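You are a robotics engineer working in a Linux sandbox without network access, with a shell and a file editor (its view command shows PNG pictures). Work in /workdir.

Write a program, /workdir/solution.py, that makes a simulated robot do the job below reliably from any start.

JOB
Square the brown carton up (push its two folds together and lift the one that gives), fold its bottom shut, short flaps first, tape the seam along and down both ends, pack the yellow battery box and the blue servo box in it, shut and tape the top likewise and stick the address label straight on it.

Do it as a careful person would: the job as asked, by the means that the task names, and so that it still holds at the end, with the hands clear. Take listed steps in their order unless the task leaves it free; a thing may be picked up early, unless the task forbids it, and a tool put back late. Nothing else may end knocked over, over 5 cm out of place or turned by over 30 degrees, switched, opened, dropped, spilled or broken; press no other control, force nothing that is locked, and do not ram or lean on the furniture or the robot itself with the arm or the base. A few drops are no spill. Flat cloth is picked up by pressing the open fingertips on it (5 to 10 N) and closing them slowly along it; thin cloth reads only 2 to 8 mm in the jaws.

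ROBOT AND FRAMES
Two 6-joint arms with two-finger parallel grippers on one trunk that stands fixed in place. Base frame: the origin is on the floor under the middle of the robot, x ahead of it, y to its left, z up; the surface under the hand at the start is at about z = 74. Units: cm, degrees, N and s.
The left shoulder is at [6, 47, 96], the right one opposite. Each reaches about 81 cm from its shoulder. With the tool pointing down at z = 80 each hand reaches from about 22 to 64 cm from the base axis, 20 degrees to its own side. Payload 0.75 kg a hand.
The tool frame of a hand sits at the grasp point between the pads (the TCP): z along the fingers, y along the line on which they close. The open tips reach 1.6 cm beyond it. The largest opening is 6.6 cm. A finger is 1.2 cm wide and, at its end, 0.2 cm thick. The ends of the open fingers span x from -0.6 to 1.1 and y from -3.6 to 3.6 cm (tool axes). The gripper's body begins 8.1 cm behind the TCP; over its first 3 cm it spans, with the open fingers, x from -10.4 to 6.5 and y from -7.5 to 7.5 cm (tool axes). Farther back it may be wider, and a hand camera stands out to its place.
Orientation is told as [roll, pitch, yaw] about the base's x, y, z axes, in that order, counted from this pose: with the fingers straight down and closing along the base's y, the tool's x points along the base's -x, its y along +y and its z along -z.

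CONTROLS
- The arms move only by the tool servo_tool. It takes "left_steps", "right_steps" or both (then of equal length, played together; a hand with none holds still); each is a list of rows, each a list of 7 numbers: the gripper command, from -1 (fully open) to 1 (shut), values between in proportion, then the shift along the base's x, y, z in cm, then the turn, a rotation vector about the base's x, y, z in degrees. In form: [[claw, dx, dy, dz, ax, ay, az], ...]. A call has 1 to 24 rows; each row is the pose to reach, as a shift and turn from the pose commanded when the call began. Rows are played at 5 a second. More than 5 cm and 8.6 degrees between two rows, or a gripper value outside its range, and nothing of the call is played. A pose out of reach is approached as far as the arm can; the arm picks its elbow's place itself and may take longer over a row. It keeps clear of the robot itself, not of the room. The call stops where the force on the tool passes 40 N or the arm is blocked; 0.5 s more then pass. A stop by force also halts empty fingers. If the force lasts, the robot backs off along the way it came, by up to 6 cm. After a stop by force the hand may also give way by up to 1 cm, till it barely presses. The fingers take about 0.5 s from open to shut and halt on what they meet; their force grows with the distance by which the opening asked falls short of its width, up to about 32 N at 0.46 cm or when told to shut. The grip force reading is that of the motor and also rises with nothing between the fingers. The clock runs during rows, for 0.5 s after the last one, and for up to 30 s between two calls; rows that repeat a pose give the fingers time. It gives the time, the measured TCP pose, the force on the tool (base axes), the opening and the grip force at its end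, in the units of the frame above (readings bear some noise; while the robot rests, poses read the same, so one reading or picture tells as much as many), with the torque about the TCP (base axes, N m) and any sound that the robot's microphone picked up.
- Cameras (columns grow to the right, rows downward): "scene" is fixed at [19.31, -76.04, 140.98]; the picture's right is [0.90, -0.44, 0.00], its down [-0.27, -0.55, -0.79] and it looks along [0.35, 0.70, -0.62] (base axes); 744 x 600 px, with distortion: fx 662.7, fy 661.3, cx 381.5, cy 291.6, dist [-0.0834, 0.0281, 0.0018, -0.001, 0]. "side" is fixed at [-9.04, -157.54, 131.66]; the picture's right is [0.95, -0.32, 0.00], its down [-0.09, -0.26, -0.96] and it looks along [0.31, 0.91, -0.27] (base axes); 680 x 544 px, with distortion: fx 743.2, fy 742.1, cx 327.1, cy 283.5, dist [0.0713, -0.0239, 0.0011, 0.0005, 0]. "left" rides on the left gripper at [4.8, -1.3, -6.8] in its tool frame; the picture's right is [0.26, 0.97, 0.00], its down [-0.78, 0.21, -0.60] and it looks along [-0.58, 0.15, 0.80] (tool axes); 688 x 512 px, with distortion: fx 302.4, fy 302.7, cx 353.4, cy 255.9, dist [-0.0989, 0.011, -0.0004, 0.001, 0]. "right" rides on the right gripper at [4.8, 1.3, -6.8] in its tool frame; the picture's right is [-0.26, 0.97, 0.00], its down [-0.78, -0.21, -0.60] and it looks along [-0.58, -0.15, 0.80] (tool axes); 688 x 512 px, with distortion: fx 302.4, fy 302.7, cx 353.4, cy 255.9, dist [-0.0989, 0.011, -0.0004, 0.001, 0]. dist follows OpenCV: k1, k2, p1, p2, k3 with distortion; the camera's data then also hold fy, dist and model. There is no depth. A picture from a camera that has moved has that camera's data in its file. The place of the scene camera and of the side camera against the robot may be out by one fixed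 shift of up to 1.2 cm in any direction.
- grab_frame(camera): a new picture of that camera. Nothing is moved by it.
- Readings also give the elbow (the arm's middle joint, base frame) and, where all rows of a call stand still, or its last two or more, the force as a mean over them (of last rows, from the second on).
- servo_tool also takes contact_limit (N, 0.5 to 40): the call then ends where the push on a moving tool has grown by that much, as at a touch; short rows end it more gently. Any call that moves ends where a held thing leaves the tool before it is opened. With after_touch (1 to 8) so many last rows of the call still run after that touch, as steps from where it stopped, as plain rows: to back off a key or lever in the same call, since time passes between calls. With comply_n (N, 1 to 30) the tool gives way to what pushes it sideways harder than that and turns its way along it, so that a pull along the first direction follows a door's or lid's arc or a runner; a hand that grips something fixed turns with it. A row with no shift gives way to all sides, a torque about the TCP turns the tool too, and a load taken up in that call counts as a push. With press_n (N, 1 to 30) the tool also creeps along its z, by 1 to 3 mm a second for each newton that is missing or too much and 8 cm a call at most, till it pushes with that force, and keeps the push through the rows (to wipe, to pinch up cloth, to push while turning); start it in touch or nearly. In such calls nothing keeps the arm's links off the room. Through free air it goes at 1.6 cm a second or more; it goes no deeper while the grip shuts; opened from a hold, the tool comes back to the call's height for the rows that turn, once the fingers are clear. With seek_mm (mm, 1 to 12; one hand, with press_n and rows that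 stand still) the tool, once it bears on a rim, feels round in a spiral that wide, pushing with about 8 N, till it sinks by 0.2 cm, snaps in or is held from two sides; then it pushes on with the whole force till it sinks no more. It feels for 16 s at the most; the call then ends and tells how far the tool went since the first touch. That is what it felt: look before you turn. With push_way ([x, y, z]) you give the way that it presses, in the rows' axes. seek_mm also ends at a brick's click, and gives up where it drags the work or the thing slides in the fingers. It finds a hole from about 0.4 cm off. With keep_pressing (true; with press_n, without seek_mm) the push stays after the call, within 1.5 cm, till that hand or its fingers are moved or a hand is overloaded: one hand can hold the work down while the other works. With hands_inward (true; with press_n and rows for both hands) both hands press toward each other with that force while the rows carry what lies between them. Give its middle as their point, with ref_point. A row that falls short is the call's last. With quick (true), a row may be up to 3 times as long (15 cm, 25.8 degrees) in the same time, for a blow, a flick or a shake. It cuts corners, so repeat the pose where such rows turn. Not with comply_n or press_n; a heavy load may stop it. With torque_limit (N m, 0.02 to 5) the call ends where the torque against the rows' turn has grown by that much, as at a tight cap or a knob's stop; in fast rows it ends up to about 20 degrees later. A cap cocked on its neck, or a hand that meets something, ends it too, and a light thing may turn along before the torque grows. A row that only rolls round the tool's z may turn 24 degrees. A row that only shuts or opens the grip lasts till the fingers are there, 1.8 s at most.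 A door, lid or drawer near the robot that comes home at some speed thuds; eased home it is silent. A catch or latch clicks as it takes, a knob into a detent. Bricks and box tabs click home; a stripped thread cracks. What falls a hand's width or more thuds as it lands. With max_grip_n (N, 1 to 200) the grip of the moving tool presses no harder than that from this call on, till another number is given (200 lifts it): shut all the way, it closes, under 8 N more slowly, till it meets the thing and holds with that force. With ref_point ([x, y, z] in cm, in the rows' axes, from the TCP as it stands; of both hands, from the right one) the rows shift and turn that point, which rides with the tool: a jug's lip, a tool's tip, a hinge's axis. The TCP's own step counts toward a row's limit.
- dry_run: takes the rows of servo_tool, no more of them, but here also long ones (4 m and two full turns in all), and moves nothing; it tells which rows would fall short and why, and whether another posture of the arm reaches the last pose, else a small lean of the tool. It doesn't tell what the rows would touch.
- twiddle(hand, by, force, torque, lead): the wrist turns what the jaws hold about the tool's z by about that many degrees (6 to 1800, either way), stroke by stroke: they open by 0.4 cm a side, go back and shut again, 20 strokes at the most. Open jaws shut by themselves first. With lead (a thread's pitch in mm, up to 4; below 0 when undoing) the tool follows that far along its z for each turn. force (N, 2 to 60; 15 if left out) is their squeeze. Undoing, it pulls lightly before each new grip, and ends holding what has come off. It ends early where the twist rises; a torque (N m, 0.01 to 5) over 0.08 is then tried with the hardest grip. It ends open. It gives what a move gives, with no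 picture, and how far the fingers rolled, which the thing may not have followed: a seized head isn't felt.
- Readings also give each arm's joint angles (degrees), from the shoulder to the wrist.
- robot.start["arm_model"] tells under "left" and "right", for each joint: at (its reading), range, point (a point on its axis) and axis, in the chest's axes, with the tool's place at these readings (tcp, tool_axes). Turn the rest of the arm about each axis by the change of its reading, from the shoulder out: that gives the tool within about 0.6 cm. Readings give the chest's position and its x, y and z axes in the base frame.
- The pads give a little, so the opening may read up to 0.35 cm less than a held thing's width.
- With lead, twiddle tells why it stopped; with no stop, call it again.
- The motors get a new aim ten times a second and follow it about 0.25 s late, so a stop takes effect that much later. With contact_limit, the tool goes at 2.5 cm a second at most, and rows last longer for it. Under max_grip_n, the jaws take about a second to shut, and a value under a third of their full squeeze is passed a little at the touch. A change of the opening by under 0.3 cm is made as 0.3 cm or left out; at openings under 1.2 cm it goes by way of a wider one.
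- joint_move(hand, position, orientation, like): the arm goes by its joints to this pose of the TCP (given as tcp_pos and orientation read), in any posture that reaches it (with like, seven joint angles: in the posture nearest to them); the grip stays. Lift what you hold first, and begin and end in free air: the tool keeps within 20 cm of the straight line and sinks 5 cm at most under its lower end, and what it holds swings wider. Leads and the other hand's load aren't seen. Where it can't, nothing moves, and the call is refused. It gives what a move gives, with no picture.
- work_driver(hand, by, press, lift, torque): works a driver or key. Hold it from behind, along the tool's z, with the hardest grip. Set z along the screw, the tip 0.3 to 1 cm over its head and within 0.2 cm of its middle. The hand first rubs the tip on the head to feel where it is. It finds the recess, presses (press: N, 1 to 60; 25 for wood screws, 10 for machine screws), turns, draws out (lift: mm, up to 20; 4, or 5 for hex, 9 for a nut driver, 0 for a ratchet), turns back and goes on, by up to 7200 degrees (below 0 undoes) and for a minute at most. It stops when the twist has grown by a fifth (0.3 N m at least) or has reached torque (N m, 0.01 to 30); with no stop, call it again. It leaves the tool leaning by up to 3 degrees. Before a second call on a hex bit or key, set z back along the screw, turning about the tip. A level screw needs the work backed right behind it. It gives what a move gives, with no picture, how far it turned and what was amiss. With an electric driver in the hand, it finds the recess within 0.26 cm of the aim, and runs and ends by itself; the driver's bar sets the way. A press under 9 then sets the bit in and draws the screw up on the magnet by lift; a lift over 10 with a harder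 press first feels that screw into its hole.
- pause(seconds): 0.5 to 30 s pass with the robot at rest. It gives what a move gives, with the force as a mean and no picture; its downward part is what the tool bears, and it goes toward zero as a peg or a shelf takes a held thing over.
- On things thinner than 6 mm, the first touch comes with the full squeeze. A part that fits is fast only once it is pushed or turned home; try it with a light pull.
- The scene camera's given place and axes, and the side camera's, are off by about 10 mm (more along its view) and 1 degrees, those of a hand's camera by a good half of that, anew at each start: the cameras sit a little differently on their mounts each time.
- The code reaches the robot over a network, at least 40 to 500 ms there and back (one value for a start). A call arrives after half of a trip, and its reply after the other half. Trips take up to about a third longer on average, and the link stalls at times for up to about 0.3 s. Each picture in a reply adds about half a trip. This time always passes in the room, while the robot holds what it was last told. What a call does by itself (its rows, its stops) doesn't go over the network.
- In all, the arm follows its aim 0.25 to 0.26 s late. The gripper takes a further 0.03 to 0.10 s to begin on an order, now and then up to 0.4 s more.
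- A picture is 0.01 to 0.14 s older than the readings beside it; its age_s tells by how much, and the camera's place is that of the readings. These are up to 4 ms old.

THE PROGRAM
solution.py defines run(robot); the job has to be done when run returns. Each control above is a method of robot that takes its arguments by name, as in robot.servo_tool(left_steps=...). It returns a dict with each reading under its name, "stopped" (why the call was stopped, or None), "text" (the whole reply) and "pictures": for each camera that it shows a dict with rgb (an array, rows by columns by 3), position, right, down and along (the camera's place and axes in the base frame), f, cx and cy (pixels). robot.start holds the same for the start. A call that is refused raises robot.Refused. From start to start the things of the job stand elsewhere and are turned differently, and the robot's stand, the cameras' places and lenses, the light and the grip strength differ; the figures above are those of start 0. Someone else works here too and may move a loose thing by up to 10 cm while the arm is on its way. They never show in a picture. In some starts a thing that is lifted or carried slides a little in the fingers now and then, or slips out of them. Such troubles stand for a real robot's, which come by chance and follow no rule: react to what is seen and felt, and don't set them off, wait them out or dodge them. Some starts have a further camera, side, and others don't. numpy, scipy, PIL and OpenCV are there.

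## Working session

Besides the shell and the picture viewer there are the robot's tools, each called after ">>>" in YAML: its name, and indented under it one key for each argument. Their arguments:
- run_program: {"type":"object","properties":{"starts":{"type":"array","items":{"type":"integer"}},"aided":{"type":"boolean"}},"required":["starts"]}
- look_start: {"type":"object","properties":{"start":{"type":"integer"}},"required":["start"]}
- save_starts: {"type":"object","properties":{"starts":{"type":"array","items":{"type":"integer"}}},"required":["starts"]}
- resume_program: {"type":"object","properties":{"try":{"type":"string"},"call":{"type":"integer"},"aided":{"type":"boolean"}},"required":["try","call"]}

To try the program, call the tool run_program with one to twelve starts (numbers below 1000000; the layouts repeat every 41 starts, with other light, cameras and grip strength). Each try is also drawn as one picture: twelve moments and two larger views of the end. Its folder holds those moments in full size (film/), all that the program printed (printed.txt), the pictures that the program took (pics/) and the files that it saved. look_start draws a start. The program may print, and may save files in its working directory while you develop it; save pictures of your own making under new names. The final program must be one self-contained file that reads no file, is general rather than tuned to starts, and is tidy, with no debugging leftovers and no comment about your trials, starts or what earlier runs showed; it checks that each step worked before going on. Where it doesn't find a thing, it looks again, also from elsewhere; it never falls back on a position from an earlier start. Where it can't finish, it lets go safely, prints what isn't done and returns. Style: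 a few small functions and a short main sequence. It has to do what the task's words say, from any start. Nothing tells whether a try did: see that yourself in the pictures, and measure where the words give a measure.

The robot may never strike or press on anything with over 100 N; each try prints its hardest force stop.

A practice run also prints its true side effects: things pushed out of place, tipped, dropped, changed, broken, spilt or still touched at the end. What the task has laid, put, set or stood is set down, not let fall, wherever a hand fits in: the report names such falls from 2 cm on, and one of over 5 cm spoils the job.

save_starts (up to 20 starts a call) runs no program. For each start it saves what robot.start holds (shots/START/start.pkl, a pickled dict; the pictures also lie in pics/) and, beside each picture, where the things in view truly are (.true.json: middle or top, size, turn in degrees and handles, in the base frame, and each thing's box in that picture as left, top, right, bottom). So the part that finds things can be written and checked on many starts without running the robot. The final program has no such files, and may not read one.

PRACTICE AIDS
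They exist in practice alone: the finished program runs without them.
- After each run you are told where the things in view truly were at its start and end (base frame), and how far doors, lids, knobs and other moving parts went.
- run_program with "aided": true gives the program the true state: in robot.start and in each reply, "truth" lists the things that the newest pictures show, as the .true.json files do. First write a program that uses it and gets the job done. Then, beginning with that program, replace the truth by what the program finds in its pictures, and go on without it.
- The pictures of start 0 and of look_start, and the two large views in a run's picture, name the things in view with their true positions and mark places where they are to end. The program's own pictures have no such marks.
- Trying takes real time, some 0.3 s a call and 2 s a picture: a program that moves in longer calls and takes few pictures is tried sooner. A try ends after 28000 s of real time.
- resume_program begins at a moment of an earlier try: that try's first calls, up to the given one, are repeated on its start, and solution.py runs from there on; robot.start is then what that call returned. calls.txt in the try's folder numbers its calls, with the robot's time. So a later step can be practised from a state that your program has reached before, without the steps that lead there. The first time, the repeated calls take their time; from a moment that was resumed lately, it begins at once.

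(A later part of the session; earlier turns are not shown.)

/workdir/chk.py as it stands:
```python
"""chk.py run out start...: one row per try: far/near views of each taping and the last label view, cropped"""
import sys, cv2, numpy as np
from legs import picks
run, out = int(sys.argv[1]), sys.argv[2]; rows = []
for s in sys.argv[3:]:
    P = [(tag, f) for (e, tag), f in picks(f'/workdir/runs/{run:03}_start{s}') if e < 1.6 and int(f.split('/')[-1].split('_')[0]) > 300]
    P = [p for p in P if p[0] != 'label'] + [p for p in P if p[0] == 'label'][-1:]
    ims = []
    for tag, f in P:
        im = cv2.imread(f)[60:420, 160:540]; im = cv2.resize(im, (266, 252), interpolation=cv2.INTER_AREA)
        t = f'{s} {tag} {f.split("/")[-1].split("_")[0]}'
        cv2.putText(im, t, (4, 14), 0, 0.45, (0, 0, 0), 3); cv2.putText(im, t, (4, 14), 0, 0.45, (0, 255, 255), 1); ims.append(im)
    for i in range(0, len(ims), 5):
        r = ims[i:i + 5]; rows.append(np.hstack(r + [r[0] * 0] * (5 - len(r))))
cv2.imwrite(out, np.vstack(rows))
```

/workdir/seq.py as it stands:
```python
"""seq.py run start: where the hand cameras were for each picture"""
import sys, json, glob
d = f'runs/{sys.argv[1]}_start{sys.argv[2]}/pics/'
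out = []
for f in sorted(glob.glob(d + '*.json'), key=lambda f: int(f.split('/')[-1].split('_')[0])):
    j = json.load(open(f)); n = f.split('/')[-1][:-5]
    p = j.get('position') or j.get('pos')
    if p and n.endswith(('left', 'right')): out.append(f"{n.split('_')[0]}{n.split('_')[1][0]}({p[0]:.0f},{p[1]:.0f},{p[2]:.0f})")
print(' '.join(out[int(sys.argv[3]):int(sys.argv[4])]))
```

>>> run_program:
  starts: [1047,1048,1049,1050,1051,1052,1053,1054]

```text
start 1047: the program ran to its end; ended at 2347 s after 856 calls; force stops 0; side effects: none; picture: runs/150_start1047/film.png
truly, at the start (base frame, cm): brown carton middle [30.7, -10.5, 74.2], turned -81.0 degrees; yellow battery box middle [38.0, 10.5, 75.7], turned -92.0 degrees; brown carton inside top [26.8, -11.2, 81.3], turned -81.0 degrees; blue servo box middle [29.7, 9.3, 75.4], turned -49.0 degrees; address label middle [50.3, 11.3, 81.5], turned -70.0 degrees; brown carton back wall middle [33.0, -24.3, 75.1], turned to 178.0 degrees (shut 90.0, open 0.0); brown carton left wall middle [30.3, -7.5, 74.8], turned to 2.0 degrees (shut 90.0, open 0.0); brown carton back bottom flap middle [25.0, -25.6, 75.1], turned to 0.0 degrees (shut 90.0, open 0.0); brown carton back top flap middle [41.1, -23.0, 75.1], turned to 0.0 degrees (shut 90.0, open 0.0); brown carton front bottom flap middle [22.7, -11.8, 74.2], turned to 0.0 degrees (shut 90.0, open 0.0); brown carton left bottom flap middle [22.6, -8.8, 74.8], turned to 0.0 degrees (shut 90.0, open 0.0); brown carton front top flap middle [38.8, -9.2, 74.2], turned to 0.0 degrees (shut 90.0, open 0.0); brown carton left top flap middle [37.9, -6.3, 74.8], turned to 0.0 degrees (shut 90.0, open 0.0); red tape gun middle [42.8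, -38.6, 76.9], turned 2.0 degrees; label feeder middle [52.7, 12.1, 77.7], turned -70.0 degrees
truly, at the end (base frame, cm): brown carton middle [34.5, -18.9, 78.7], turned 160.0 degrees; yellow battery box middle [36.7, -11.8, 76.1], turned -111.0 degrees; brown carton inside top [37.0, -12.2, 74.8], turned 160.0 degrees; blue servo box middle [37.1, -10.4, 79.2], turned -110.0 degrees; address label middle [35.6, -15.1, 83.5], turned -110.0 degrees; red tape gun middle [42.8, -39.0, 76.9], turned 0.0 degrees
truly, parts that move: brown carton back wall turns from 90 (shut) to 0 (open) degrees: 178 at the start, 45 to 178 on the way, 92.7 at the end; brown carton left wall turns from 90 (shut) to 0 (open) degrees: 2 at the start, 2 to 135 on the way, 87.3 at the end; brown carton back bottom flap turns from 90 (shut) to 0 (open) degrees: 0 at the start, -48.6 to 90.6 on the way, 90 at the end; brown carton back top flap turns from 90 (shut) to 0 (open) degrees: 0 at the start, 0 to 90.5 on the way, 90.4 at the end; brown carton front bottom flap turns from 90 (shut) to 0 (open) degrees: 0 at the start, -2.5 to 90.9 on the way, 90 at the end; brown carton left bottom flap turns from 90 (shut) to 0 (open) degrees: 0 at the start, 0 to 171.7 on the way, 97.8 at the end; brown carton front top flap turns from 90 (shut) to 0 (open) degrees: 0 at the start, -1.3 to 90.6 on the way, 90.5 at the end; brown carton left top flap turns from 90 (shut) to 0 (open) degrees: 0 at the start, -0.8 to 172 on the way, 97.3 at the end

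start 1048: the program ran to its end; ended at 2025 s after 868 calls; force stops 0; side effects: none; picture: runs/150_start1048/film.png
truly, at the start (base frame, cm): brown carton middle [47.1, -20.6, 74.2], turned -91.0 degrees; yellow battery box middle [45.7, -2.1, 75.7], turned -120.0 degrees; brown carton inside top [43.1, -20.5, 81.3], turned -91.0 degrees; blue servo box middle [34.8, -3.0, 75.4], turned 21.0 degrees; address label middle [54.8, 1.8, 81.5], turned -89.0 degrees; brown carton left bottom flap middle [39.4, -17.4, 74.8], turned to 0.0 degrees (shut 90.0, open 0.0); brown carton front bottom flap middle [38.9, -20.4, 74.2], turned to 0.0 degrees (shut 90.0, open 0.0); brown carton back bottom flap middle [38.6, -34.4, 75.1], turned to 0.0 degrees (shut 90.0, open 0.0); brown carton left wall middle [47.1, -17.6, 74.8], turned to 2.0 degrees (shut 90.0, open 0.0); brown carton right bottom flap middle [38.9, -37.4, 74.4], turned to -0.0 degrees (shut 90.0, open 0.0); brown carton back wall middle [46.7, -34.6, 75.1], turned to 178.0 degrees (shut 90.0, open 0.0); brown carton right wall middle [46.6, -37.6, 74.4], turned to 2.0 degrees (shut 90.0, open 0.0); brown carton left top flap middle [54.9, -17.8, 74.8], turned to 0.0 degrees (shut 90.0, open 0.0); brown carton front top flap middle [55.2, -20.8, 74.2], turned to 0.0 degrees (shut 90.0, open 0.0); brown carton back top flap middle [54.9, -34.8, 75.1], turned to 0.0 degrees (shut 90.0, open 0.0); brown carton right top flap middle [54.4, -37.8, 74.4], turned to -0.0 degrees (shut 90.0, open 0.0)
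truly, at the end (base frame, cm): brown carton middle [34.3, -19.2, 78.7], turned 160.0 degrees; yellow battery box middle [36.5, -11.8, 76.1], turned -110.0 degrees; brown carton inside top [36.7, -12.4, 74.8], turned 160.0 degrees; blue servo box middle [36.9, -10.8, 79.2], turned 70.0 degrees; address label middle [35.3, -15.3, 83.5], turned -111.0 degrees; red tape gun middle [46.2, -52.7, 76.9], turned -2.0 degrees
truly, parts that move: brown carton left bottom flap turns from 90 (shut) to 0 (open) degrees: 0 at the start, 0 to 165.4 on the way, 93.1 at the end; brown carton front bottom flap turns from 90 (shut) to 0 (open) degrees: 0 at the start, -2.9 to 90.8 on the way, 90 at the end; brown carton back bottom flap turns from 90 (shut) to 0 (open) degrees: 0 at the start, -49 to 90.7 on the way, 90 at the end; brown carton left wall turns from 90 (shut) to 0 (open) degrees: 2 at the start, 2 to 135 on the way, 87.2 at the end; brown carton right bottom flap turns from 90 (shut) to 0 (open) degrees: -0 at the start, -0.4 to 170.1 on the way, 93.7 at the end; brown carton back wall turns from 90 (shut) to 0 (open) degrees: 178 at the start, 45 to 178 on the way, 92.8 at the end; brown carton right wall turns from 90 (shut) to 0 (open) degrees: 2 at the start, 2 to 135 on the way, 87.2 at the end; brown carton left top flap turns from 90 (shut) to 0 (open) degrees: 0 at the start, -0.4 to 170.4 on the way, 97.3 at the end

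start 1049: the program ran to its end; ended at 2314 s after 959 calls; force stops 0; side effects: none; picture: runs/150_start1049/film.png
truly, at the start (base frame, cm): brown carton middle [49.4, -4.1, 74.2], turned -136.0 degrees; yellow battery box middle [41.9, 17.3, 75.7], turned 54.0 degrees; brown carton inside top [46.7, -1.2, 81.3], turned -136.0 degrees; blue servo box middle [31.3, 19.2, 75.4], turned 118.0 degrees; address label middle [57.3, 15.2, 81.5], turned -91.0 degrees; label feeder middle [59.9, 15.2, 77.7], turned -91.0 degrees; brown carton back bottom flap middle [33.7, -8.0, 75.1], turned to 0.0 degrees (shut 90.0, open 0.0); brown carton left bottom flap middle [46.2, 3.6, 74.8], turned to 0.0 degrees (shut 90.0, open 0.0); brown carton right bottom flap middle [31.9, -10.4, 74.4], turned to -0.0 degrees (shut 90.0, open 0.0); brown carton front bottom flap middle [43.8, 1.7, 74.2], turned to 0.0 degrees (shut 90.0, open 0.0); brown carton back wall middle [39.4, -13.8, 75.1], turned to 178.0 degrees (shut 90.0, open 0.0); brown carton right wall middle [37.3, -16.0, 74.4], turned to 2.0 degrees (shut 90.0, open 0.0); brown carton left wall middle [51.6, -2.0, 74.8], turned to 2.0 degrees (shut 90.0, open 0.0); brown carton back top flap middle [45.1, -19.7, 75.1], turned to 0.0 degrees (shut 90.0, open 0.0); brown carton right top flap middle [42.7, -21.5, 74.4], turned to -0.0 degrees (shut 90.0, open 0.0); brown carton left top flap middle [57.0, -7.5, 74.8], turned to 0.0 degrees (shut 90.0, open 0.0)
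truly, at the end (base frame, cm): brown carton middle [34.3, -19.0, 78.7], turned 159.0 degrees; yellow battery box middle [36.6, -11.5, 76.1], turned -111.0 degrees; brown carton inside top [36.9, -12.3, 74.8], turned 159.0 degrees; blue servo box middle [37.0, -10.2, 79.2], turned 70.0 degrees; address label middle [35.3, -15.0, 83.5], turned -111.0 degrees; red tape gun middle [48.6, -35.5, 76.9], turned -11.0 degrees
truly, parts that move: brown carton back bottom flap turns from 90 (shut) to 0 (open) degrees: 0 at the start, -45 to 90.7 on the way, 90 at the end; brown carton left bottom flap turns from 90 (shut) to 0 (open) degrees: 0 at the start, 0 to 167.9 on the way, 92.5 at the end; brown carton right bottom flap turns from 90 (shut) to 0 (open) degrees: -0 at the start, -0.4 to 171 on the way, 94.4 at the end; brown carton front bottom flap turns from 90 (shut) to 0 (open) degrees: 0 at the start, -2.3 to 90.9 on the way, 90 at the end; brown carton back wall turns from 90 (shut) to 0 (open) degrees: 178 at the start, 45 to 178 on the way, 92.8 at the end; brown carton right wall turns from 90 (shut) to 0 (open) degrees: 2 at the start, 2 to 135 on the way, 87.2 at the end; brown carton left wall turns from 90 (shut) to 0 (open) degrees: 2 at the start, 2 to 135 on the way, 87.2 at the end; brown carton back top flap turns from 90 (shut) to 0 (open) degrees: 0 at the start, -1.2 to 90.4 on the way, 90.3 at the end
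the fingers have come down on something

start 1050: the program ran to its end; ended at 2030 s after 862 calls; force stops 0; side effects: none; picture: runs/150_start1050/film.png
truly, at the start (base frame, cm): brown carton middle [34.5, -12.7, 74.2], turned -53.0 degrees; yellow battery box middle [41.4, 5.7, 75.7], turned -66.0 degrees; brown carton inside top [31.4, -15.0, 81.3], turned -53.0 degrees; blue servo box middle [29.6, 5.8, 75.4], turned 49.0 degrees; address label middle [51.3, 7.2, 81.5], turned -81.0 degrees; brown carton back wall middle [43.0, -23.8, 75.1], turned to 178.0 degrees (shut 90.0, open 0.0); brown carton back bottom flap middle [36.5, -28.7, 75.1], turned to 0.0 degrees (shut 90.0, open 0.0); brown carton right wall middle [44.8, -26.2, 74.4], turned to 2.0 degrees (shut 90.0, open 0.0); brown carton right bottom flap middle [38.6, -30.9, 74.4], turned to -0.0 degrees (shut 90.0, open 0.0); brown carton front bottom flap middle [28.0, -17.6, 74.2], turned to 0.0 degrees (shut 90.0, open 0.0); brown carton left wall middle [32.7, -10.3, 74.8], turned to 2.0 degrees (shut 90.0, open 0.0); brown carton left bottom flap middle [26.5, -14.9, 74.8], turned to 0.0 degrees (shut 90.0, open 0.0); brown carton back top flap middle [49.4, -18.9, 75.1], turned to 0.0 degrees (shut 90.0, open 0.0); brown carton right top flap middle [51.0, -21.6, 74.4], turned to -0.0 degrees (shut 90.0, open 0.0); brown carton front top flap middle [41.0, -7.8, 74.2], turned to 0.0 degrees (shut 90.0, open 0.0); brown carton left top flap middle [38.9, -5.6, 74.8], turned to 0.0 degrees (shut 90.0, open 0.0)
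truly, at the end (base frame, cm): brown carton middle [35.2, -18.6, 78.7], turned 159.0 degrees; yellow battery box middle [37.6, -11.0, 76.1], turned -110.0 degrees; brown carton inside top [37.7, -11.9, 74.8], turned 159.0 degrees; blue servo box middle [38.2, -10.0, 79.2], turned 69.0 degrees; address label middle [36.2, -14.3, 83.5], turned -112.0 degrees; red tape gun middle [44.4, -47.6, 76.9], turned 9.0 degrees
truly, parts that move: brown carton back wall turns from 90 (shut) to 0 (open) degrees: 178 at the start, 45 to 178 on the way, 92.7 at the end; brown carton back bottom flap turns from 90 (shut) to 0 (open) degrees: 0 at the start, -50.1 to 90.5 on the way, 90 at the end; brown carton right wall turns from 90 (shut) to 0 (open) degrees: 2 at the start, 2 to 135 on the way, 87.3 at the end; brown carton right bottom flap turns from 90 (shut) to 0 (open) degrees: -0 at the start, -0.5 to 170.2 on the way, 90.3 at the end; brown carton front bottom flap turns from 90 (shut) to 0 (open) degrees: 0 at the start, -2.5 to 90.7 on the way, 90 at the end; brown carton left wall turns from 90 (shut) to 0 (open) degrees: 2 at the start, 2 to 135 on the way, 87.3 at the end; brown carton left bottom flap turns from 90 (shut) to 0 (open) degrees: 0 at the start, 0 to 171.4 on the way, 94 at the end; brown carton back top flap turns from 90 (shut) to 0 (open) degrees: 0 at the start, -0.8 to 90.4 on the way, 90.3 at the end

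start 1051: the program ran to its end; ended at 2221 s after 949 calls; force stops 0; side effects: none; picture: runs/150_start1051/film.png
truly, at the start (base frame, cm): brown carton middle [48.0, -3.5, 74.2], turned -90.0 degrees; yellow battery box middle [38.7, 19.8, 75.7], turned -167.0 degrees; brown carton inside top [44.0, -3.5, 81.3], turned -90.0 degrees; blue servo box middle [39.2, 11.7, 75.4], turned -23.0 degrees; address label middle [63.0, 18.0, 81.5], turned -90.0 degrees; brown carton left bottom flap middle [40.3, -0.5, 74.8], turned to 0.0 degrees (shut 90.0, open 0.0); brown carton left wall middle [48.0, -0.5, 74.8], turned to 2.0 degrees (shut 90.0, open 0.0); brown carton front bottom flap middle [39.9, -3.5, 74.2], turned to 0.0 degrees (shut 90.0, open 0.0); brown carton back bottom flap middle [39.9, -17.5, 75.1], turned to 0.0 degrees (shut 90.0, open 0.0); label feeder middle [65.6, 18.0, 77.7], turned -90.0 degrees; brown carton left top flap middle [55.7, -0.5, 74.8], turned to 0.0 degrees (shut 90.0, open 0.0); brown carton right bottom flap middle [40.3, -20.5, 74.4], turned to -0.0 degrees (shut 90.0, open 0.0); brown carton front top flap middle [56.1, -3.5, 74.2], turned to 0.0 degrees (shut 90.0, open 0.0); brown carton back wall middle [48.0, -17.5, 75.1], turned to 178.0 degrees (shut 90.0, open 0.0); brown carton right wall middle [48.0, -20.5, 74.4], turned to 2.0 degrees (shut 90.0, open 0.0); brown carton back top flap middle [56.1, -17.5, 75.1], turned to 0.0 degrees (shut 90.0, open 0.0)
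truly, at the end (base frame, cm): brown carton middle [33.4, -19.3, 78.7], turned 158.0 degrees; yellow battery box middle [36.0, -12.1, 76.1], turned 68.0 degrees; brown carton inside top [36.1, -12.7, 74.8], turned 158.0 degrees; blue servo box middle [36.3, -11.1, 79.2], turned -111.0 degrees; address label middle [34.8, -15.1, 83.5], turned -113.0 degrees; red tape gun middle [52.4, -39.2, 76.9], turned 2.0 degrees
truly, parts that move: brown carton left bottom flap turns from 90 (shut) to 0 (open) degrees: 0 at the start, 0 to 170.6 on the way, 95.5 at the end; brown carton left wall turns from 90 (shut) to 0 (open) degrees: 2 at the start, 2 to 135 on the way, 88.4 at the end; brown carton front bottom flap turns from 90 (shut) to 0 (open) degrees: 0 at the start, -1.9 to 91.1 on the way, 90 at the end; brown carton back bottom flap turns from 90 (shut) to 0 (open) degrees: 0 at the start, -53.3 to 90.7 on the way, 90 at the end; brown carton left top flap turns from 90 (shut) to 0 (open) degrees: 0 at the start, -0.2 to 169.5 on the way, 94 at the end; brown carton right bottom flap turns from 90 (shut) to 0 (open) degrees: -0 at the start, -2.7 to 170.3 on the way, 93.4 at the end; brown carton front top flap turns from 90 (shut) to 0 (open) degrees: 0 at the start, -1.5 to 90.7 on the way, 90.5 at the end; brown carton back wall turns from 90 (shut) to 0 (open) degrees: 178 at the start, 45 to 178 on the way, 91.6 at the end
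the yellow box is not in the fingers

start 1052: the program ran to its end; ended at 2157 s after 851 calls; force stops 0; side effects: none; picture: runs/150_start1052/film.png
truly, at the start (base frame, cm): brown carton middle [43.0, -13.5, 74.2], turned -90.0 degrees; yellow battery box middle [44.4, 4.4, 75.7], turned -138.0 degrees; brown carton inside top [39.0, -13.5, 81.3], turned -90.0 degrees; blue servo box middle [31.7, 4.0, 75.4], turned 152.0 degrees; address label middle [58.0, 8.0, 81.5], turned -90.0 degrees; brown carton left bottom flap middle [35.3, -10.5, 74.8], turned to 0.0 degrees (shut 90.0, open 0.0); brown carton back bottom flap middle [34.9, -27.5, 75.1], turned to 0.0 degrees (shut 90.0, open 0.0); brown carton back wall middle [43.0, -27.5, 75.1], turned to 178.0 degrees (shut 90.0, open 0.0); brown carton left wall middle [43.0, -10.5, 74.8], turned to 2.0 degrees (shut 90.0, open 0.0); brown carton right bottom flap middle [35.3, -30.5, 74.4], turned to -0.0 degrees (shut 90.0, open 0.0); brown carton right wall middle [43.0, -30.5, 74.4], turned to 2.0 degrees (shut 90.0, open 0.0); brown carton front bottom flap middle [34.9, -13.5, 74.2], turned to 0.0 degrees (shut 90.0, open 0.0); brown carton back top flap middle [51.1, -27.5, 75.1], turned to 0.0 degrees (shut 90.0, open 0.0); label feeder middle [60.6, 8.0, 77.7], turned -90.0 degrees; brown carton right top flap middle [50.7, -30.5, 74.4], turned to -0.0 degrees (shut 90.0, open 0.0); brown carton left top flap middle [50.7, -10.5, 74.8], turned to 0.0 degrees (shut 90.0, open 0.0)
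truly, at the end (base frame, cm): brown carton middle [34.6, -18.7, 78.7], turned 161.0 degrees; yellow battery box middle [36.7, -11.5, 76.1], turned -109.0 degrees; brown carton inside top [37.0, -11.9, 74.8], turned 161.0 degrees; blue servo box middle [37.3, -10.0, 79.2], turned 71.0 degrees; address label middle [35.7, -14.5, 83.5], turned -111.0 degrees; red tape gun middle [47.2, -49.3, 76.9], turned 2.0 degrees
truly, parts that move: brown carton left bottom flap turns from 90 (shut) to 0 (open) degrees: 0 at the start, 0 to 171 on the way, 94.1 at the end; brown carton back bottom flap turns from 90 (shut) to 0 (open) degrees: 0 at the start, -50.5 to 90.5 on the way, 90 at the end; brown carton back wall turns from 90 (shut) to 0 (open) degrees: 178 at the start, 45 to 178 on the way, 92.7 at the end; brown carton left wall turns from 90 (shut) to 0 (open) degrees: 2 at the start, 2 to 135 on the way, 87.3 at the end; brown carton right bottom flap turns from 90 (shut) to 0 (open) degrees: -0 at the start, -0.5 to 170.2 on the way, 91.1 at the end; brown carton right wall turns from 90 (shut) to 0 (open) degrees: 2 at the start, 2 to 135 on the way, 87.3 at the end; brown carton front bottom flap turns from 90 (shut) to 0 (open) degrees: 0 at the start, 0 to 90.8 on the way, 90 at the end; brown carton back top flap turns from 90 (shut) to 0 (open) degrees: 0 at the start, -1.3 to 90.7 on the way, 90.5 at the end

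start 1053: the program ran to its end; ended at 2119 s after 890 calls; force stops 0; side effects: none; picture: runs/150_start1053/film.png
truly, at the start (base frame, cm): brown carton middle [41.3, -11.7, 74.2], turned -74.0 degrees; yellow battery box middle [43.0, 7.2, 75.7], turned -132.0 degrees; brown carton inside top [37.5, -12.9, 81.3], turned -74.0 degrees; blue servo box middle [31.6, 6.3, 75.4], turned 2.0 degrees; address label middle [59.8, 8.0, 81.5], turned -81.0 degrees; brown carton back bottom flap middle [37.5, -27.5, 75.1], turned to 0.0 degrees (shut 90.0, open 0.0); brown carton back wall middle [45.3, -25.2, 75.1], turned to 178.0 degrees (shut 90.0, open 0.0); brown carton right bottom flap middle [38.7, -30.2, 74.4], turned to -0.0 degrees (shut 90.0, open 0.0); brown carton right wall middle [46.1, -28.1, 74.4], turned to 2.0 degrees (shut 90.0, open 0.0); brown carton front bottom flap middle [33.5, -14.0, 74.2], turned to 0.0 degrees (shut 90.0, open 0.0); brown carton left bottom flap middle [33.0, -11.0, 74.8], turned to 0.0 degrees (shut 90.0, open 0.0); brown carton back top flap middle [53.1, -22.9, 75.1], turned to 0.0 degrees (shut 90.0, open 0.0); brown carton left wall middle [40.5, -8.9, 74.8], turned to 2.0 degrees (shut 90.0, open 0.0); brown carton front top flap middle [49.1, -9.5, 74.2], turned to 0.0 degrees (shut 90.0, open 0.0); brown carton left top flap middle [47.9, -6.7, 74.8], turned to 0.0 degrees (shut 90.0, open 0.0); red tape gun middle [46.4, -45.4, 76.9], turned -3.0 degrees
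truly, at the end (base frame, cm): brown carton middle [34.2, -19.0, 78.7], turned 161.0 degrees; yellow battery box middle [36.2, -11.4, 76.1], turned -109.0 degrees; brown carton inside top [36.6, -12.2, 74.8], turned 161.0 degrees; blue servo box middle [36.7, -10.6, 79.2], turned 71.0 degrees; address label middle [35.2, -15.0, 83.5], turned -109.0 degrees; red tape gun middle [46.1, -45.8, 76.9], turned -3.0 degrees
truly, parts that move: brown carton back bottom flap turns from 90 (shut) to 0 (open) degrees: 0 at the start, -49.4 to 90.6 on the way, 90 at the end; brown carton back wall turns from 90 (shut) to 0 (open) degrees: 178 at the start, 45 to 178 on the way, 92.8 at the end; brown carton right bottom flap turns from 90 (shut) to 0 (open) degrees: -0 at the start, -0.2 to 171.9 on the way, 94.5 at the end; brown carton right wall turns from 90 (shut) to 0 (open) degrees: 2 at the start, 2 to 135 on the way, 87.2 at the end; brown carton front bottom flap turns from 90 (shut) to 0 (open) degrees: 0 at the start, -0.5 to 90.8 on the way, 90 at the end; brown carton left bottom flap turns from 90 (shut) to 0 (open) degrees: 0 at the start, 0 to 170.4 on the way, 93.5 at the end; brown carton back top flap turns from 90 (shut) to 0 (open) degrees: 0 at the start, -2.5 to 90.5 on the way, 90.3 at the end; brown carton left wall turns from 90 (shut) to 0 (open) degrees: 2 at the start, 2 to 135 on the way, 87.2 at the end

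start 1054: the program ran to its end; ended at 2329 s after 966 calls; force stops 0; side effects: none; picture: runs/150_start1054/film.png
truly, at the start (base frame, cm): brown carton middle [47.1, -11.8, 74.2], turned -117.0 degrees; yellow battery box middle [44.3, 7.0, 75.7], turned -48.0 degrees; brown carton inside top [43.5, -10.1, 81.3], turned -117.0 degrees; blue servo box middle [33.1, 4.9, 75.4], turned 8.0 degrees; address label middle [63.4, 7.6, 81.5], turned -88.0 degrees; brown carton back bottom flap middle [33.5, -20.7, 75.1], turned to 0.0 degrees (shut 90.0, open 0.0); brown carton back wall middle [40.8, -24.3, 75.1], turned to 178.0 degrees (shut 90.0, open 0.0); brown carton right bottom flap middle [32.5, -23.6, 74.4], turned to -0.0 degrees (shut 90.0, open 0.0); brown carton right wall middle [39.4, -27.0, 74.4], turned to 2.0 degrees (shut 90.0, open 0.0); brown carton back top flap middle [48.1, -28.0, 75.1], turned to 0.0 degrees (shut 90.0, open 0.0); brown carton right top flap middle [46.4, -30.5, 74.4], turned to -0.0 degrees (shut 90.0, open 0.0); brown carton front bottom flap middle [39.8, -8.2, 74.2], turned to 0.0 degrees (shut 90.0, open 0.0); brown carton left bottom flap middle [41.5, -5.7, 74.8], turned to 0.0 degrees (shut 90.0, open 0.0); brown carton left wall middle [48.4, -9.1, 74.8], turned to 2.0 degrees (shut 90.0, open 0.0); brown carton front top flap middle [54.3, -15.5, 74.2], turned to 0.0 degrees (shut 90.0, open 0.0); brown carton left top flap middle [55.3, -12.6, 74.8], turned to 0.0 degrees (shut 90.0, open 0.0)
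truly, at the end (base frame, cm): brown carton middle [34.2, -19.1, 78.7], turned 157.0 degrees; yellow battery box middle [36.9, -12.0, 76.1], turned -113.0 degrees; brown carton inside top [37.0, -12.5, 74.8], turned 157.0 degrees; blue servo box middle [37.3, -10.9, 79.2], turned 67.0 degrees; address label middle [35.8, -15.2, 83.5], turned -113.0 degrees; red tape gun middle [47.0, -45.4, 76.9], turned 6.0 degrees
truly, parts that move: brown carton back bottom flap turns from 90 (shut) to 0 (open) degrees: 0 at the start, -48 to 90.6 on the way, 90 at the end; brown carton back wall turns from 90 (shut) to 0 (open) degrees: 178 at the start, 45 to 178 on the way, 92.3 at the end; brown carton right bottom flap turns from 90 (shut) to 0 (open) degrees: -0 at the start, -1.2 to 171.5 on the way, 94.9 at the end; brown carton right wall turns from 90 (shut) to 0 (open) degrees: 2 at the start, 2 to 135 on the way, 87.7 at the end; brown carton back top flap turns from 90 (shut) to 0 (open) degrees: 0 at the start, 0 to 90.6 on the way, 90.5 at the end; brown carton right top flap turns from 90 (shut) to 0 (open) degrees: -0 at the start, -0 to 172 on the way, 97.1 at the end; brown carton front bottom flap turns from 90 (shut) to 0 (open) degrees: 0 at the start, 0 to 90.8 on the way, 90 at the end; brown carton left bottom flap turns from 90 (shut) to 0 (open) degrees: 0 at the start, 0 to 170.3 on the way, 94.1 at the end
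a move was cut short (stopped in row 4 (left hand): the held thing left the tool; the commanded pose is now the measured one)
a move was cut short (stopped in row 5 (right hand): the held thing left the tool; the commanded pose is now the measured one)
```

```bash
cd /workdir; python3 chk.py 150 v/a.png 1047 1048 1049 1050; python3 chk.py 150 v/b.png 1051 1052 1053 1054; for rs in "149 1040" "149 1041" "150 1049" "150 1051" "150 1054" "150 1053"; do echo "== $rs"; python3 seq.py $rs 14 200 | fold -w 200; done
```

```text
== 149 1040
076r(45,-16,107) 081r(29,-45,110) 090r(55,-40,108) 094r(45,-40,95) 106r(45,-59,108) 111l(38,14,103) 115l(35,17,90) 140r(37,1,103) 144r(32,0,91) 167l(51,8,102) 174l(45,10,91) 204r(39,0,102) 210r(34,-0,
92) 229r(48,-33,100) 234r(33,-23,100) 247r(45,-31,101) 251r(29,-23,101) 264r(45,-31,100) 268r(28,-23,101) 285r(28,-26,88) 339r(48,-32,101) 343r(29,-23,102) 372r(52,-35,103) 376r(26,-20,111) 380r(51,-3
4,103) 385r(26,-20,110) 400r(32,-29,114) 404r(20,-11,113) 408r(32,-28,114) 412r(19,-10,113) 444r(33,-28,114) 448r(19,-10,113) 452r(33,-28,114) 457r(19,-11,113) 468r(44,-28,115) 472r(21,-21,113) 501r(4
3,-28,114) 505r(21,-21,113) 509r(44,-58,109) 512r(43,-61,94) 525r(45,-23,117) 576r(43,-28,114) 580r(21,-21,113) 584r(56,-29,103) 588r(11,-8,108) 592r(43,-28,114) 596r(21,-21,113) 623r(48,-28,107) 627r
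(24,-29,107) 641r(33,-29,108) 645r(20,-11,106) 649r(33,-29,108) 653r(20,-11,106) 657r(47,-43,103) 661r(39,-45,88) 668r(39,-41,102) 670r(33,-14,103) 677r(37,-13,105) 680r(33,-29,108) 684r(20,-11,106) 6
88r(34,-43,104) 692r(32,-52,88) 699r(42,-46,102) 701r(32,-15,102) 708r(37,-13,106) 711r(33,-29,108) 715r(20,-11,106) 747r(33,-29,108) 751r(20,-11,106) 755r(33,-29,108) 759r(20,-11,106) 771r(44,-28,108
) 775r(21,-21,107) 804r(43,-28,107) 808r(21,-21,107) 812r(44,-58,108) 814r(44,-62,94) 826r(45,-60,108) 829r(45,-60,108) 832r(45,-60,107) 834r(44,-63,94) 847r(45,-23,110) 899r(43,-28,107) 903r(21,-22,1
07) 907r(56,-30,96) 911r(12,-11,101) 918r(46,-28,107) 922r(24,-23,107) 933r(46,-28,107) 938r(24,-23,107) 942r(44,-58,108) 944r(44,-62,94) 956r(48,-23,110) 1005r(46,-28,107) 1009r(24,-23,107) 1013r(56,
-30,96) 1017r(12,-11,101) 1021r(46,-28,108) 1025r(23,-23,107) 1028r(37,-19,107) 1037l(55,17,101) 1050r(46,-28,107) 1054r(23,-23,107) 1064r(54,-23,110) 1067r(45,-29,109) 1088r(37,-19,108) 1106r(37,-19,
108) 1109r(44,-58,109) 1112r(35,-59,94) 1122r(55,-40,108)
== 149 1041
075r(45,-16,107) 080r(28,-44,110) 089r(44,-51,109) 092r(34,-52,95) 104r(44,-63,108) 109r(36,-2,102) 114r(31,-0,92) 137l(35,9,103) 146r(24,9,86) 167r(41,-39,100) 172r(34,-22,100) 184r(47,-36,100) 188r(
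28,-31,100) 202r(47,-36,100) 206r(28,-32,101) 227r(29,-33,88) 288r(49,-36,100) 292r(29,-31,102) 317r(53,-40,102) 321r(26,-29,111) 326r(53,-39,102) 330r(25,-29,110) 345r(33,-29,114) 349r(19,-11,113) 35
4r(32,-28,114) 358r(19,-10,113) 394r(33,-27,114) 398r(19,-9,113) 402r(33,-29,114) 406r(19,-11,113) 418r(43,-29,114) 422r(21,-23,113) 452r(42,-29,113) 456r(20,-23,113) 460r(44,-62,108) 463r(44,-66,94) 
477r(44,-25,116) 525r(43,-30,114) 529r(21,-23,113) 534r(56,-29,102) 538r(10,-11,108) 542r(43,-29,114) 547r(20,-24,113) 573r(43,-28,107) 577r(20,-29,107) 589r(33,-29,107) 593r(19,-11,106) 597r(33,-29,1
08) 602r(20,-11,106) 606r(47,-48,103) 610r(39,-49,88) 616r(39,-45,103) 618r(33,-14,102) 625r(37,-13,105) 628r(33,-29,108) 633r(19,-11,106) 637r(34,-48,104) 643r(34,-29,108) 647r(20,-11,106) 651r(36,-5
1,104) 654r(37,-47,91) 673r(34,-49,103) 677r(32,-57,88) 683r(42,-50,102) 685r(32,-15,102) 693r(37,-13,105) 696r(33,-29,108) 700r(20,-11,106) 737r(33,-29,108) 742r(19,-11,106) 746r(33,-29,108) 750r(20,
-11,106) 762r(43,-29,107) 766r(21,-23,107) 795r(43,-30,107) 799r(21,-23,106) 803r(44,-63,108) 805r(44,-67,94) 818r(45,-24,110) 869r(43,-29,107) 873r(21,-23,106) 878r(56,-29,96) 883r(10,-10,101) 887r(4
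3,-29,107) 891r(21,-23,107) 895r(34,-19,107) 899r(46,-3,102) 912r(43,-29,108) 916r(21,-23,106) 927r(52,-24,110) 930r(43,-31,110) 950r(34,-20,107) 969r(34,-19,107) 972r(45,-63,108) 975r(35,-64,95) 987r
(44,-51,108)
== 150 1049
078r(45,-16,107) 083r(29,-45,110) 092r(49,-35,109) 095r(39,-35,94) 107r(45,-58,108) 112l(31,19,103) 115l(28,23,90) 125l(32,19,103) 130l(33,25,90) 157r(32,-0,103) 160r(28,-2,91) 179l(42,17,103) 189r(32
,4,83) 211r(30,-17,100) 215r(34,1,100) 228r(45,-30,100) 233r(29,-22,100) 251r(28,-23,88) 307r(47,-31,101) 311r(29,-21,101) 338r(51,-34,102) 342r(26,-19,111) 347r(51,-35,102) 351r(26,-19,110) 368r(33,-
28,114) 372r(19,-10,112) 376r(33,-27,114) 381r(19,-9,113) 393r(34,-28,114) 398r(19,-10,113) 434r(33,-29,114) 439r(19,-10,113) 443r(34,-29,114) 447r(19,-11,113) 458r(44,-27,114) 463r(21,-21,113) 491r(4
3,-27,114) 495r(21,-21,113) 499r(44,-58,108) 502r(46,-50,108) 506r(44,-61,95) 518r(45,-23,117) 568r(43,-27,114) 572r(21,-21,113) 577r(56,-28,103) 581r(10,-8,108) 586r(43,-27,114) 590r(21,-21,113) 616r
(48,-27,107) 620r(25,-29,106) 633r(34,-28,108) 637r(19,-10,106) 641r(33,-28,107) 646r(19,-10,106) 650r(48,-43,103) 653r(45,-47,91) 669r(48,-43,103) 674r(40,-45,88) 680r(39,-41,102) 682r(33,-13,103) 69
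2r(37,-12,105) 695r(34,-28,107) 699r(19,-10,106) 703r(35,-43,103) 707r(33,-52,87) 713r(43,-46,102) 715r(32,-14,102) 725r(37,-12,105) 728r(34,-28,107) 732r(19,-10,106) 767r(34,-28,108) 771r(19,-10,106)
 775r(32,-28,107) 779r(20,-9,106) 792r(44,-27,108) 796r(21,-21,107) 829r(44,-28,107) 833r(21,-21,107) 837r(45,-58,108) 839r(45,-62,94) 851r(46,-23,110) 899r(43,-28,107) 903r(21,-21,106) 908r(56,-28,96
) 913r(11,-8,101) 917r(43,-28,107) 921r(21,-21,106) 924r(35,-18,107) 932l(58,15,103) 947r(43,-28,107) 952r(21,-21,106) 963r(52,-23,110) 966r(43,-30,109) 984r(35,-18,107) 1002r(35,-18,108) 1005r(45,-58
,108) 1008r(35,-59,94) 1019r(49,-35,108) 1022r(52,-25,108)
== 150 1051
078r(45,-16,108) 083r(29,-45,110) 092r(53,-39,108) 095r(43,-40,94) 107r(45,-58,108) 112l(39,11,104) 115l(34,12,91) 143r(42,-1,102) 149r(36,-2,92) 170l(39,20,103) 173l(34,17,91) 186l(39,20,103) 190l(35
,12,92) 214r(35,-1,103) 218r(33,-6,92) 238r(43,-26,100) 242r(33,-11,101) 253r(45,-30,100) 257r(28,-23,100) 273r(27,-23,88) 330r(45,-31,100) 334r(28,-21,101) 361r(49,-35,102) 365r(26,-18,111) 369r(49,-
34,102) 373r(26,-18,110) 389r(32,-29,115) 394r(19,-11,113) 398r(32,-28,114) 402r(19,-10,113) 417r(33,-29,114) 421r(19,-11,113) 461r(33,-29,114) 465r(20,-11,113) 469r(34,-29,114) 473r(19,-12,113) 486r(
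43,-27,113) 490r(21,-22,113) 522r(44,-28,113) 526r(21,-22,113) 530r(44,-57,108) 533r(44,-61,94) 546r(45,-23,116) 593r(43,-27,113) 597r(21,-21,113) 602r(56,-28,102) 607r(11,-8,108) 611r(43,-27,113) 615
r(21,-22,113) 641r(47,-28,107) 645r(24,-30,107) 656r(33,-29,107) 660r(20,-11,106) 665r(32,-29,108) 669r(19,-11,106) 673r(47,-43,104) 677r(39,-44,88) 683r(39,-41,102) 685r(32,-14,102) 692r(36,-13,105) 
696r(33,-29,108) 701r(19,-11,107) 705r(34,-43,104) 709r(32,-51,87) 715r(42,-46,102) 717r(32,-14,102) 724r(36,-13,105) 728r(33,-29,107) 732r(19,-11,107) 769r(33,-29,108) 773r(19,-11,107) 777r(32,-29,10
8) 781r(19,-10,107) 793r(43,-27,107) 797r(21,-22,106) 824r(43,-28,106) 828r(21,-21,106) 832r(44,-58,107) 834r(44,-61,94) 847r(45,-23,110) 894r(43,-28,106) 898r(21,-21,106) 903r(55,-28,95) 907r(11,-9,1
01) 911r(43,-28,107) 915r(21,-22,106) 918r(34,-18,106) 927l(58,20,102) 938r(44,-29,107) 942r(21,-22,107) 953r(52,-24,111) 956r(43,-31,110) 977r(34,-18,107) 995r(34,-18,107) 998r(44,-58,108) 1001r(35,-
59,95) 1012r(53,-39,108)
== 150 1054
076r(45,-16,107) 081r(28,-45,110) 090r(47,-45,108) 094r(38,-47,94) 106r(45,-58,108) 111r(33,5,102) 117r(28,5,90) 139l(44,7,103) 143l(40,9,91) 159l(44,6,103) 166l(37,9,91) 190r(32,-0,103) 196r(28,-4,91
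) 214r(33,-30,100) 218r(31,-11,100) 232r(45,-30,99) 236r(29,-22,100) 253r(27,-23,88) 308r(46,-31,100) 312r(29,-22,101) 342r(51,-35,102) 347r(26,-19,111) 351r(50,-35,102) 355r(26,-19,111) 371r(33,-29,1
16) 376r(19,-10,114) 380r(33,-27,114) 384r(19,-9,114) 423r(33,-27,114) 427r(19,-9,113) 432r(34,-28,114) 436r(19,-10,113) 446r(43,-27,113) 450r(21,-21,113) 482r(44,-27,114) 486r(22,-21,113) 490r(45,-57
,108) 493r(46,-50,108) 497r(45,-61,94) 510r(45,-23,116) 561r(43,-27,113) 565r(21,-21,113) 570r(56,-28,102) 575r(11,-8,108) 579r(43,-27,113) 583r(21,-21,113) 609r(48,-27,107) 613r(25,-29,106) 624r(34,-
28,107) 628r(19,-9,107) 633r(33,-29,107) 637r(19,-10,107) 641r(48,-43,104) 647r(40,-45,88) 653r(39,-41,103) 655r(33,-14,103) 663r(37,-12,105) 668r(33,-29,107) 672r(20,-10,106) 676r(35,-43,103) 681r(33
,-52,87) 691r(34,-29,108) 695r(19,-10,107) 699r(35,-43,104) 705r(32,-52,87) 712r(43,-46,102) 714r(33,-14,102) 721r(37,-12,105) 725r(33,-29,107) 729r(19,-10,107) 768r(33,-29,108) 772r(19,-10,107) 777r(
33,-29,107) 781r(19,-9,107) 793r(43,-26,106) 797r(22,-21,106) 829r(43,-27,107) 833r(21,-21,106) 837r(45,-57,108) 839r(45,-61,94) 854r(45,-23,110) 904r(43,-28,107) 908r(21,-21,106) 913r(55,-28,95) 917r
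(11,-8,101) 921r(42,-27,107) 925r(21,-21,106) 928r(34,-18,107) 937l(54,13,101) 951r(44,-28,107) 955r(21,-21,107) 966r(52,-24,111) 969r(44,-30,110) 987r(35,-18,106) 1005r(34,-18,107) 1008r(45,-58,108) 
1011r(36,-60,95) 1022r(47,-45,108) 1026r(45,-50,108) 1029r(38,-36,108)
== 150 1053
076r(45,-16,107) 081r(29,-44,110) 090r(46,-45,108) 093r(36,-45,95) 106r(45,-57,108) 111l(31,6,103) 122r(26,8,90) 142l(43,6,102) 151r(34,1,89) 171r(43,-34,100) 174r(28,-23,100) 186r(45,-29,99) 190r(28,
-22,100) 205r(27,-22,89) 264r(47,-29,100) 268r(29,-22,101) 297r(51,-32,102) 302r(26,-18,110) 306r(50,-31,101) 310r(25,-18,110) 325r(33,-28,116) 330r(18,-9,114) 334r(34,-27,114) 338r(18,-9,114) 377r(34
,-27,114) 382r(19,-9,113) 386r(34,-28,114) 390r(19,-10,113) 403r(43,-26,113) 407r(21,-21,113) 435r(43,-26,114) 440r(21,-20,113) 444r(45,-57,108) 447r(46,-50,107) 450r(45,-60,95) 464r(45,-22,117) 514r(
43,-27,113) 518r(21,-21,113) 523r(55,-26,101) 527r(10,-7,108) 531r(43,-26,113) 535r(21,-21,113) 562r(48,-27,107) 567r(25,-29,107) 578r(34,-28,108) 582r(18,-9,107) 586r(33,-28,108) 590r(18,-9,107) 595r
(48,-42,104) 600r(40,-44,88) 607r(39,-41,103) 609r(32,-13,103) 618r(36,-11,105) 622r(34,-28,107) 626r(18,-9,107) 631r(35,-43,104) 635r(33,-52,87) 642r(43,-46,102) 644r(32,-13,102) 651r(36,-11,105) 655
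r(33,-28,107) 659r(19,-10,106) 698r(33,-28,107) 702r(19,-10,106) 706r(33,-28,107) 710r(19,-9,106) 720r(43,-26,106) 724r(21,-21,106) 755r(43,-27,108) 759r(21,-21,106) 764r(45,-57,108) 766r(46,-61,94) 7
79r(45,-22,110) 827r(43,-27,107) 831r(21,-21,106) 836r(55,-26,95) 840r(10,-8,101) 845r(42,-26,106) 849r(21,-21,106) 852r(34,-17,107) 860l(55,10,102) 873r(43,-27,106) 877r(21,-21,107) 889r(51,-23,111) 
892r(43,-30,110) 911r(34,-17,106) 930r(34,-17,107) 933r(45,-57,107) 936r(36,-59,95) 948r(46,-45,108) 951r(46,-49,107)
```

View /workdir/v/a.png

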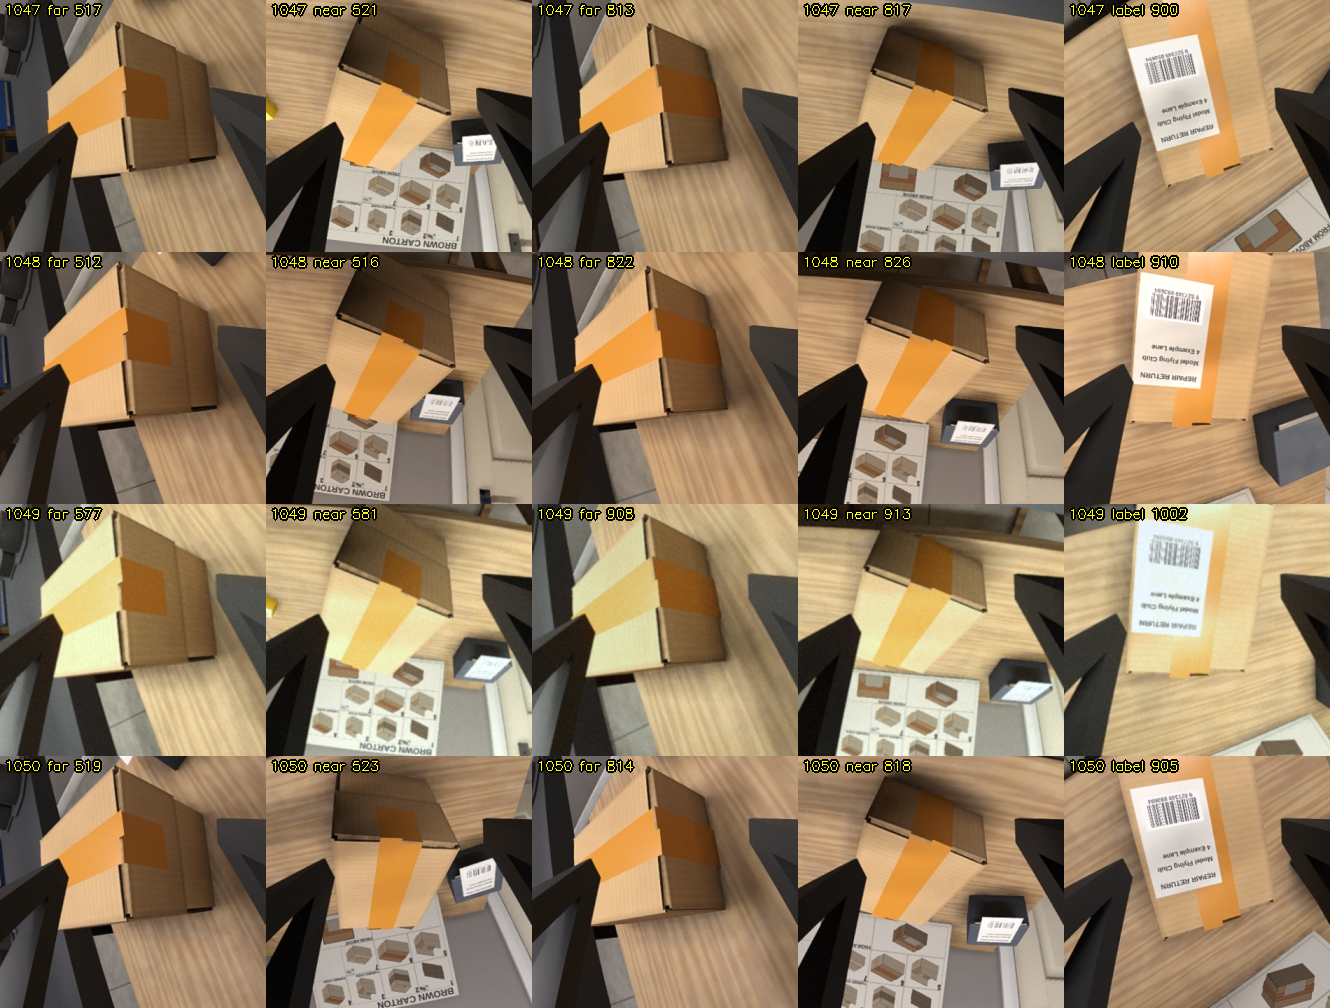

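View /workdir/v/b.png

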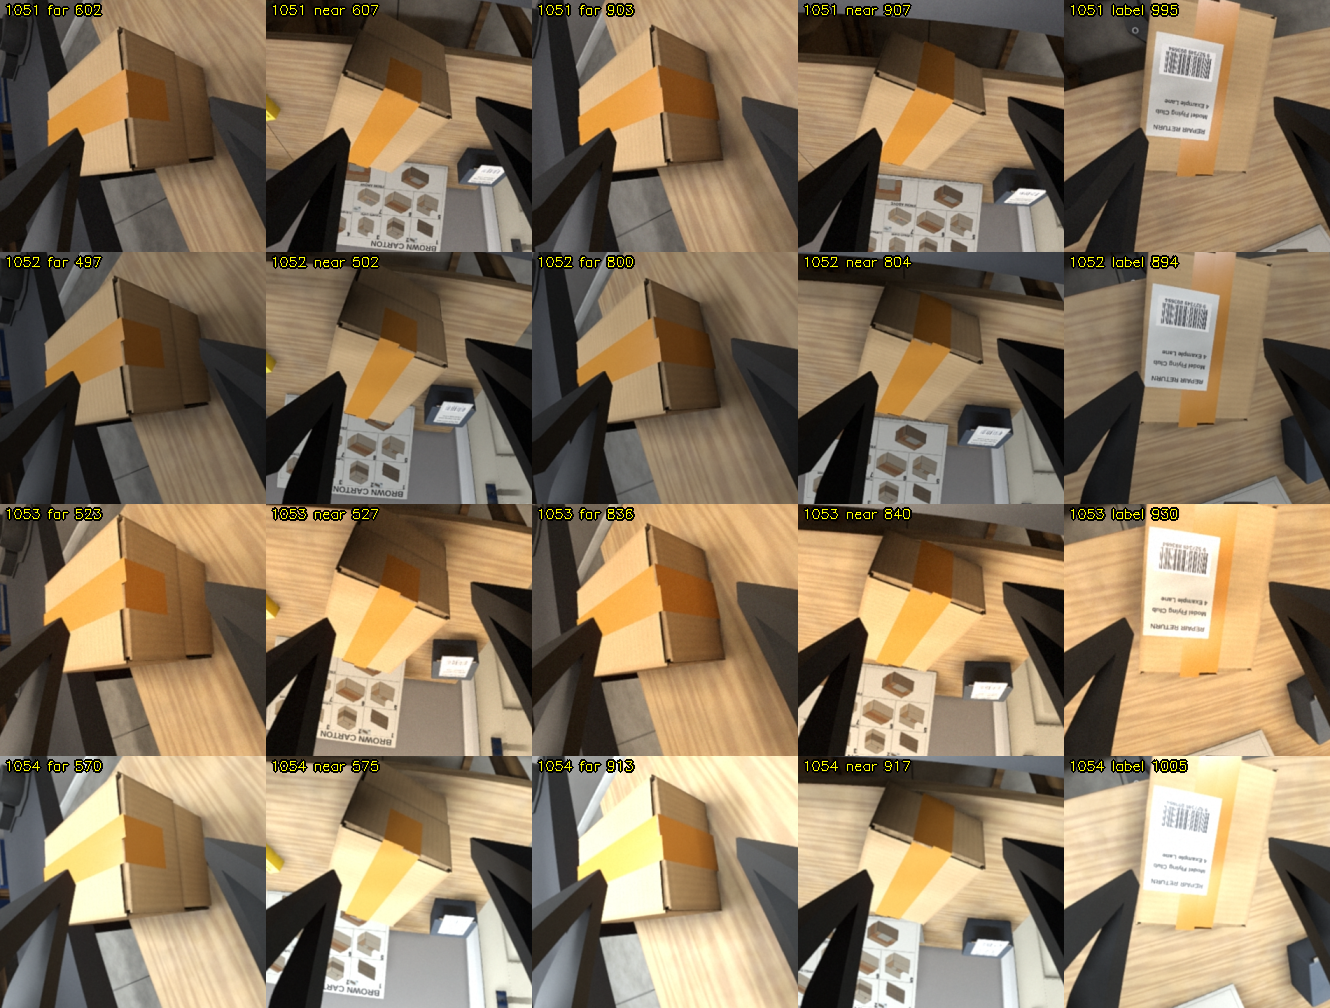

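```bash
cd /workdir && cmp solution.py final/solution_v5.py && cmp solution.py runs/150_start1054/solution.py && cmp solution.py runs/149_start1039/solution.py && echo "identical to the tested file"; grep -n -E "open\(|pickle|imwrite|imread|truth|DEV|/workdir|os\.|sleep|TODO|run[0-9]|start [0-9]|trial" solution.py; echo "--- prints"; grep -n "print(" solution.py; echo "--- imports"; grep -n -E "^(import|from) " solution.py; awk 'length>120' solution.py | wc -l; tail -28 solution.py
```

```text
identical to the tested file
1225:def prise_open(bot, carton):
1301:            prise_open(bot, carton)
--- prints
1654:            print(trouble)
1669:        print(trouble)
2003:        print('The label is not straight.')
2038:            print(trouble)
2049:            print('Not done:', ', '.join(name for name, _ in STEPS[k:]))
--- imports
5:import contextlib
6:import functools
7:import itertools
9:import cv2
10:import numpy as np
11:from scipy import ndimage
12:from scipy.optimize import least_squares
13:from scipy.spatial.transform import Rotation
0
         ('standing it up', stand_up), ('folding the short bottom flaps', shut_short_flaps),
         ('shutting and taping the bottom', shut_and_tape), ('turning the carton over', turn_over),
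         ('packing the yellow box', pack_yellow), ('packing the blue box', pack_blue),
         ('folding the short top flaps', shut_short_flaps), ('shutting and taping the top', shut_and_tape),
         ('sticking the label on', stick_label), ('putting the tape gun back', return_gun),
         ('taking the hands away', clear_hands)]


def attempt(bot, step, tries=4):
    """Does a step, and does it again where it has not worked. Tells whether it has worked."""
    for _ in range(tries):
        try:
            step(bot)
            return True
        except Exception as trouble:        # refused calls and failed fits count, too
            print(trouble)
            for arm in bot.arms:
                    withdraw(bot, arm)
    return False


def run(robot):
    bot = Bot(robot)
    for k, (_, step) in enumerate(STEPS):
        if not attempt(bot, step):
            print('Not done:', ', '.join(name for name, _ in STEPS[k:]))
            return
```

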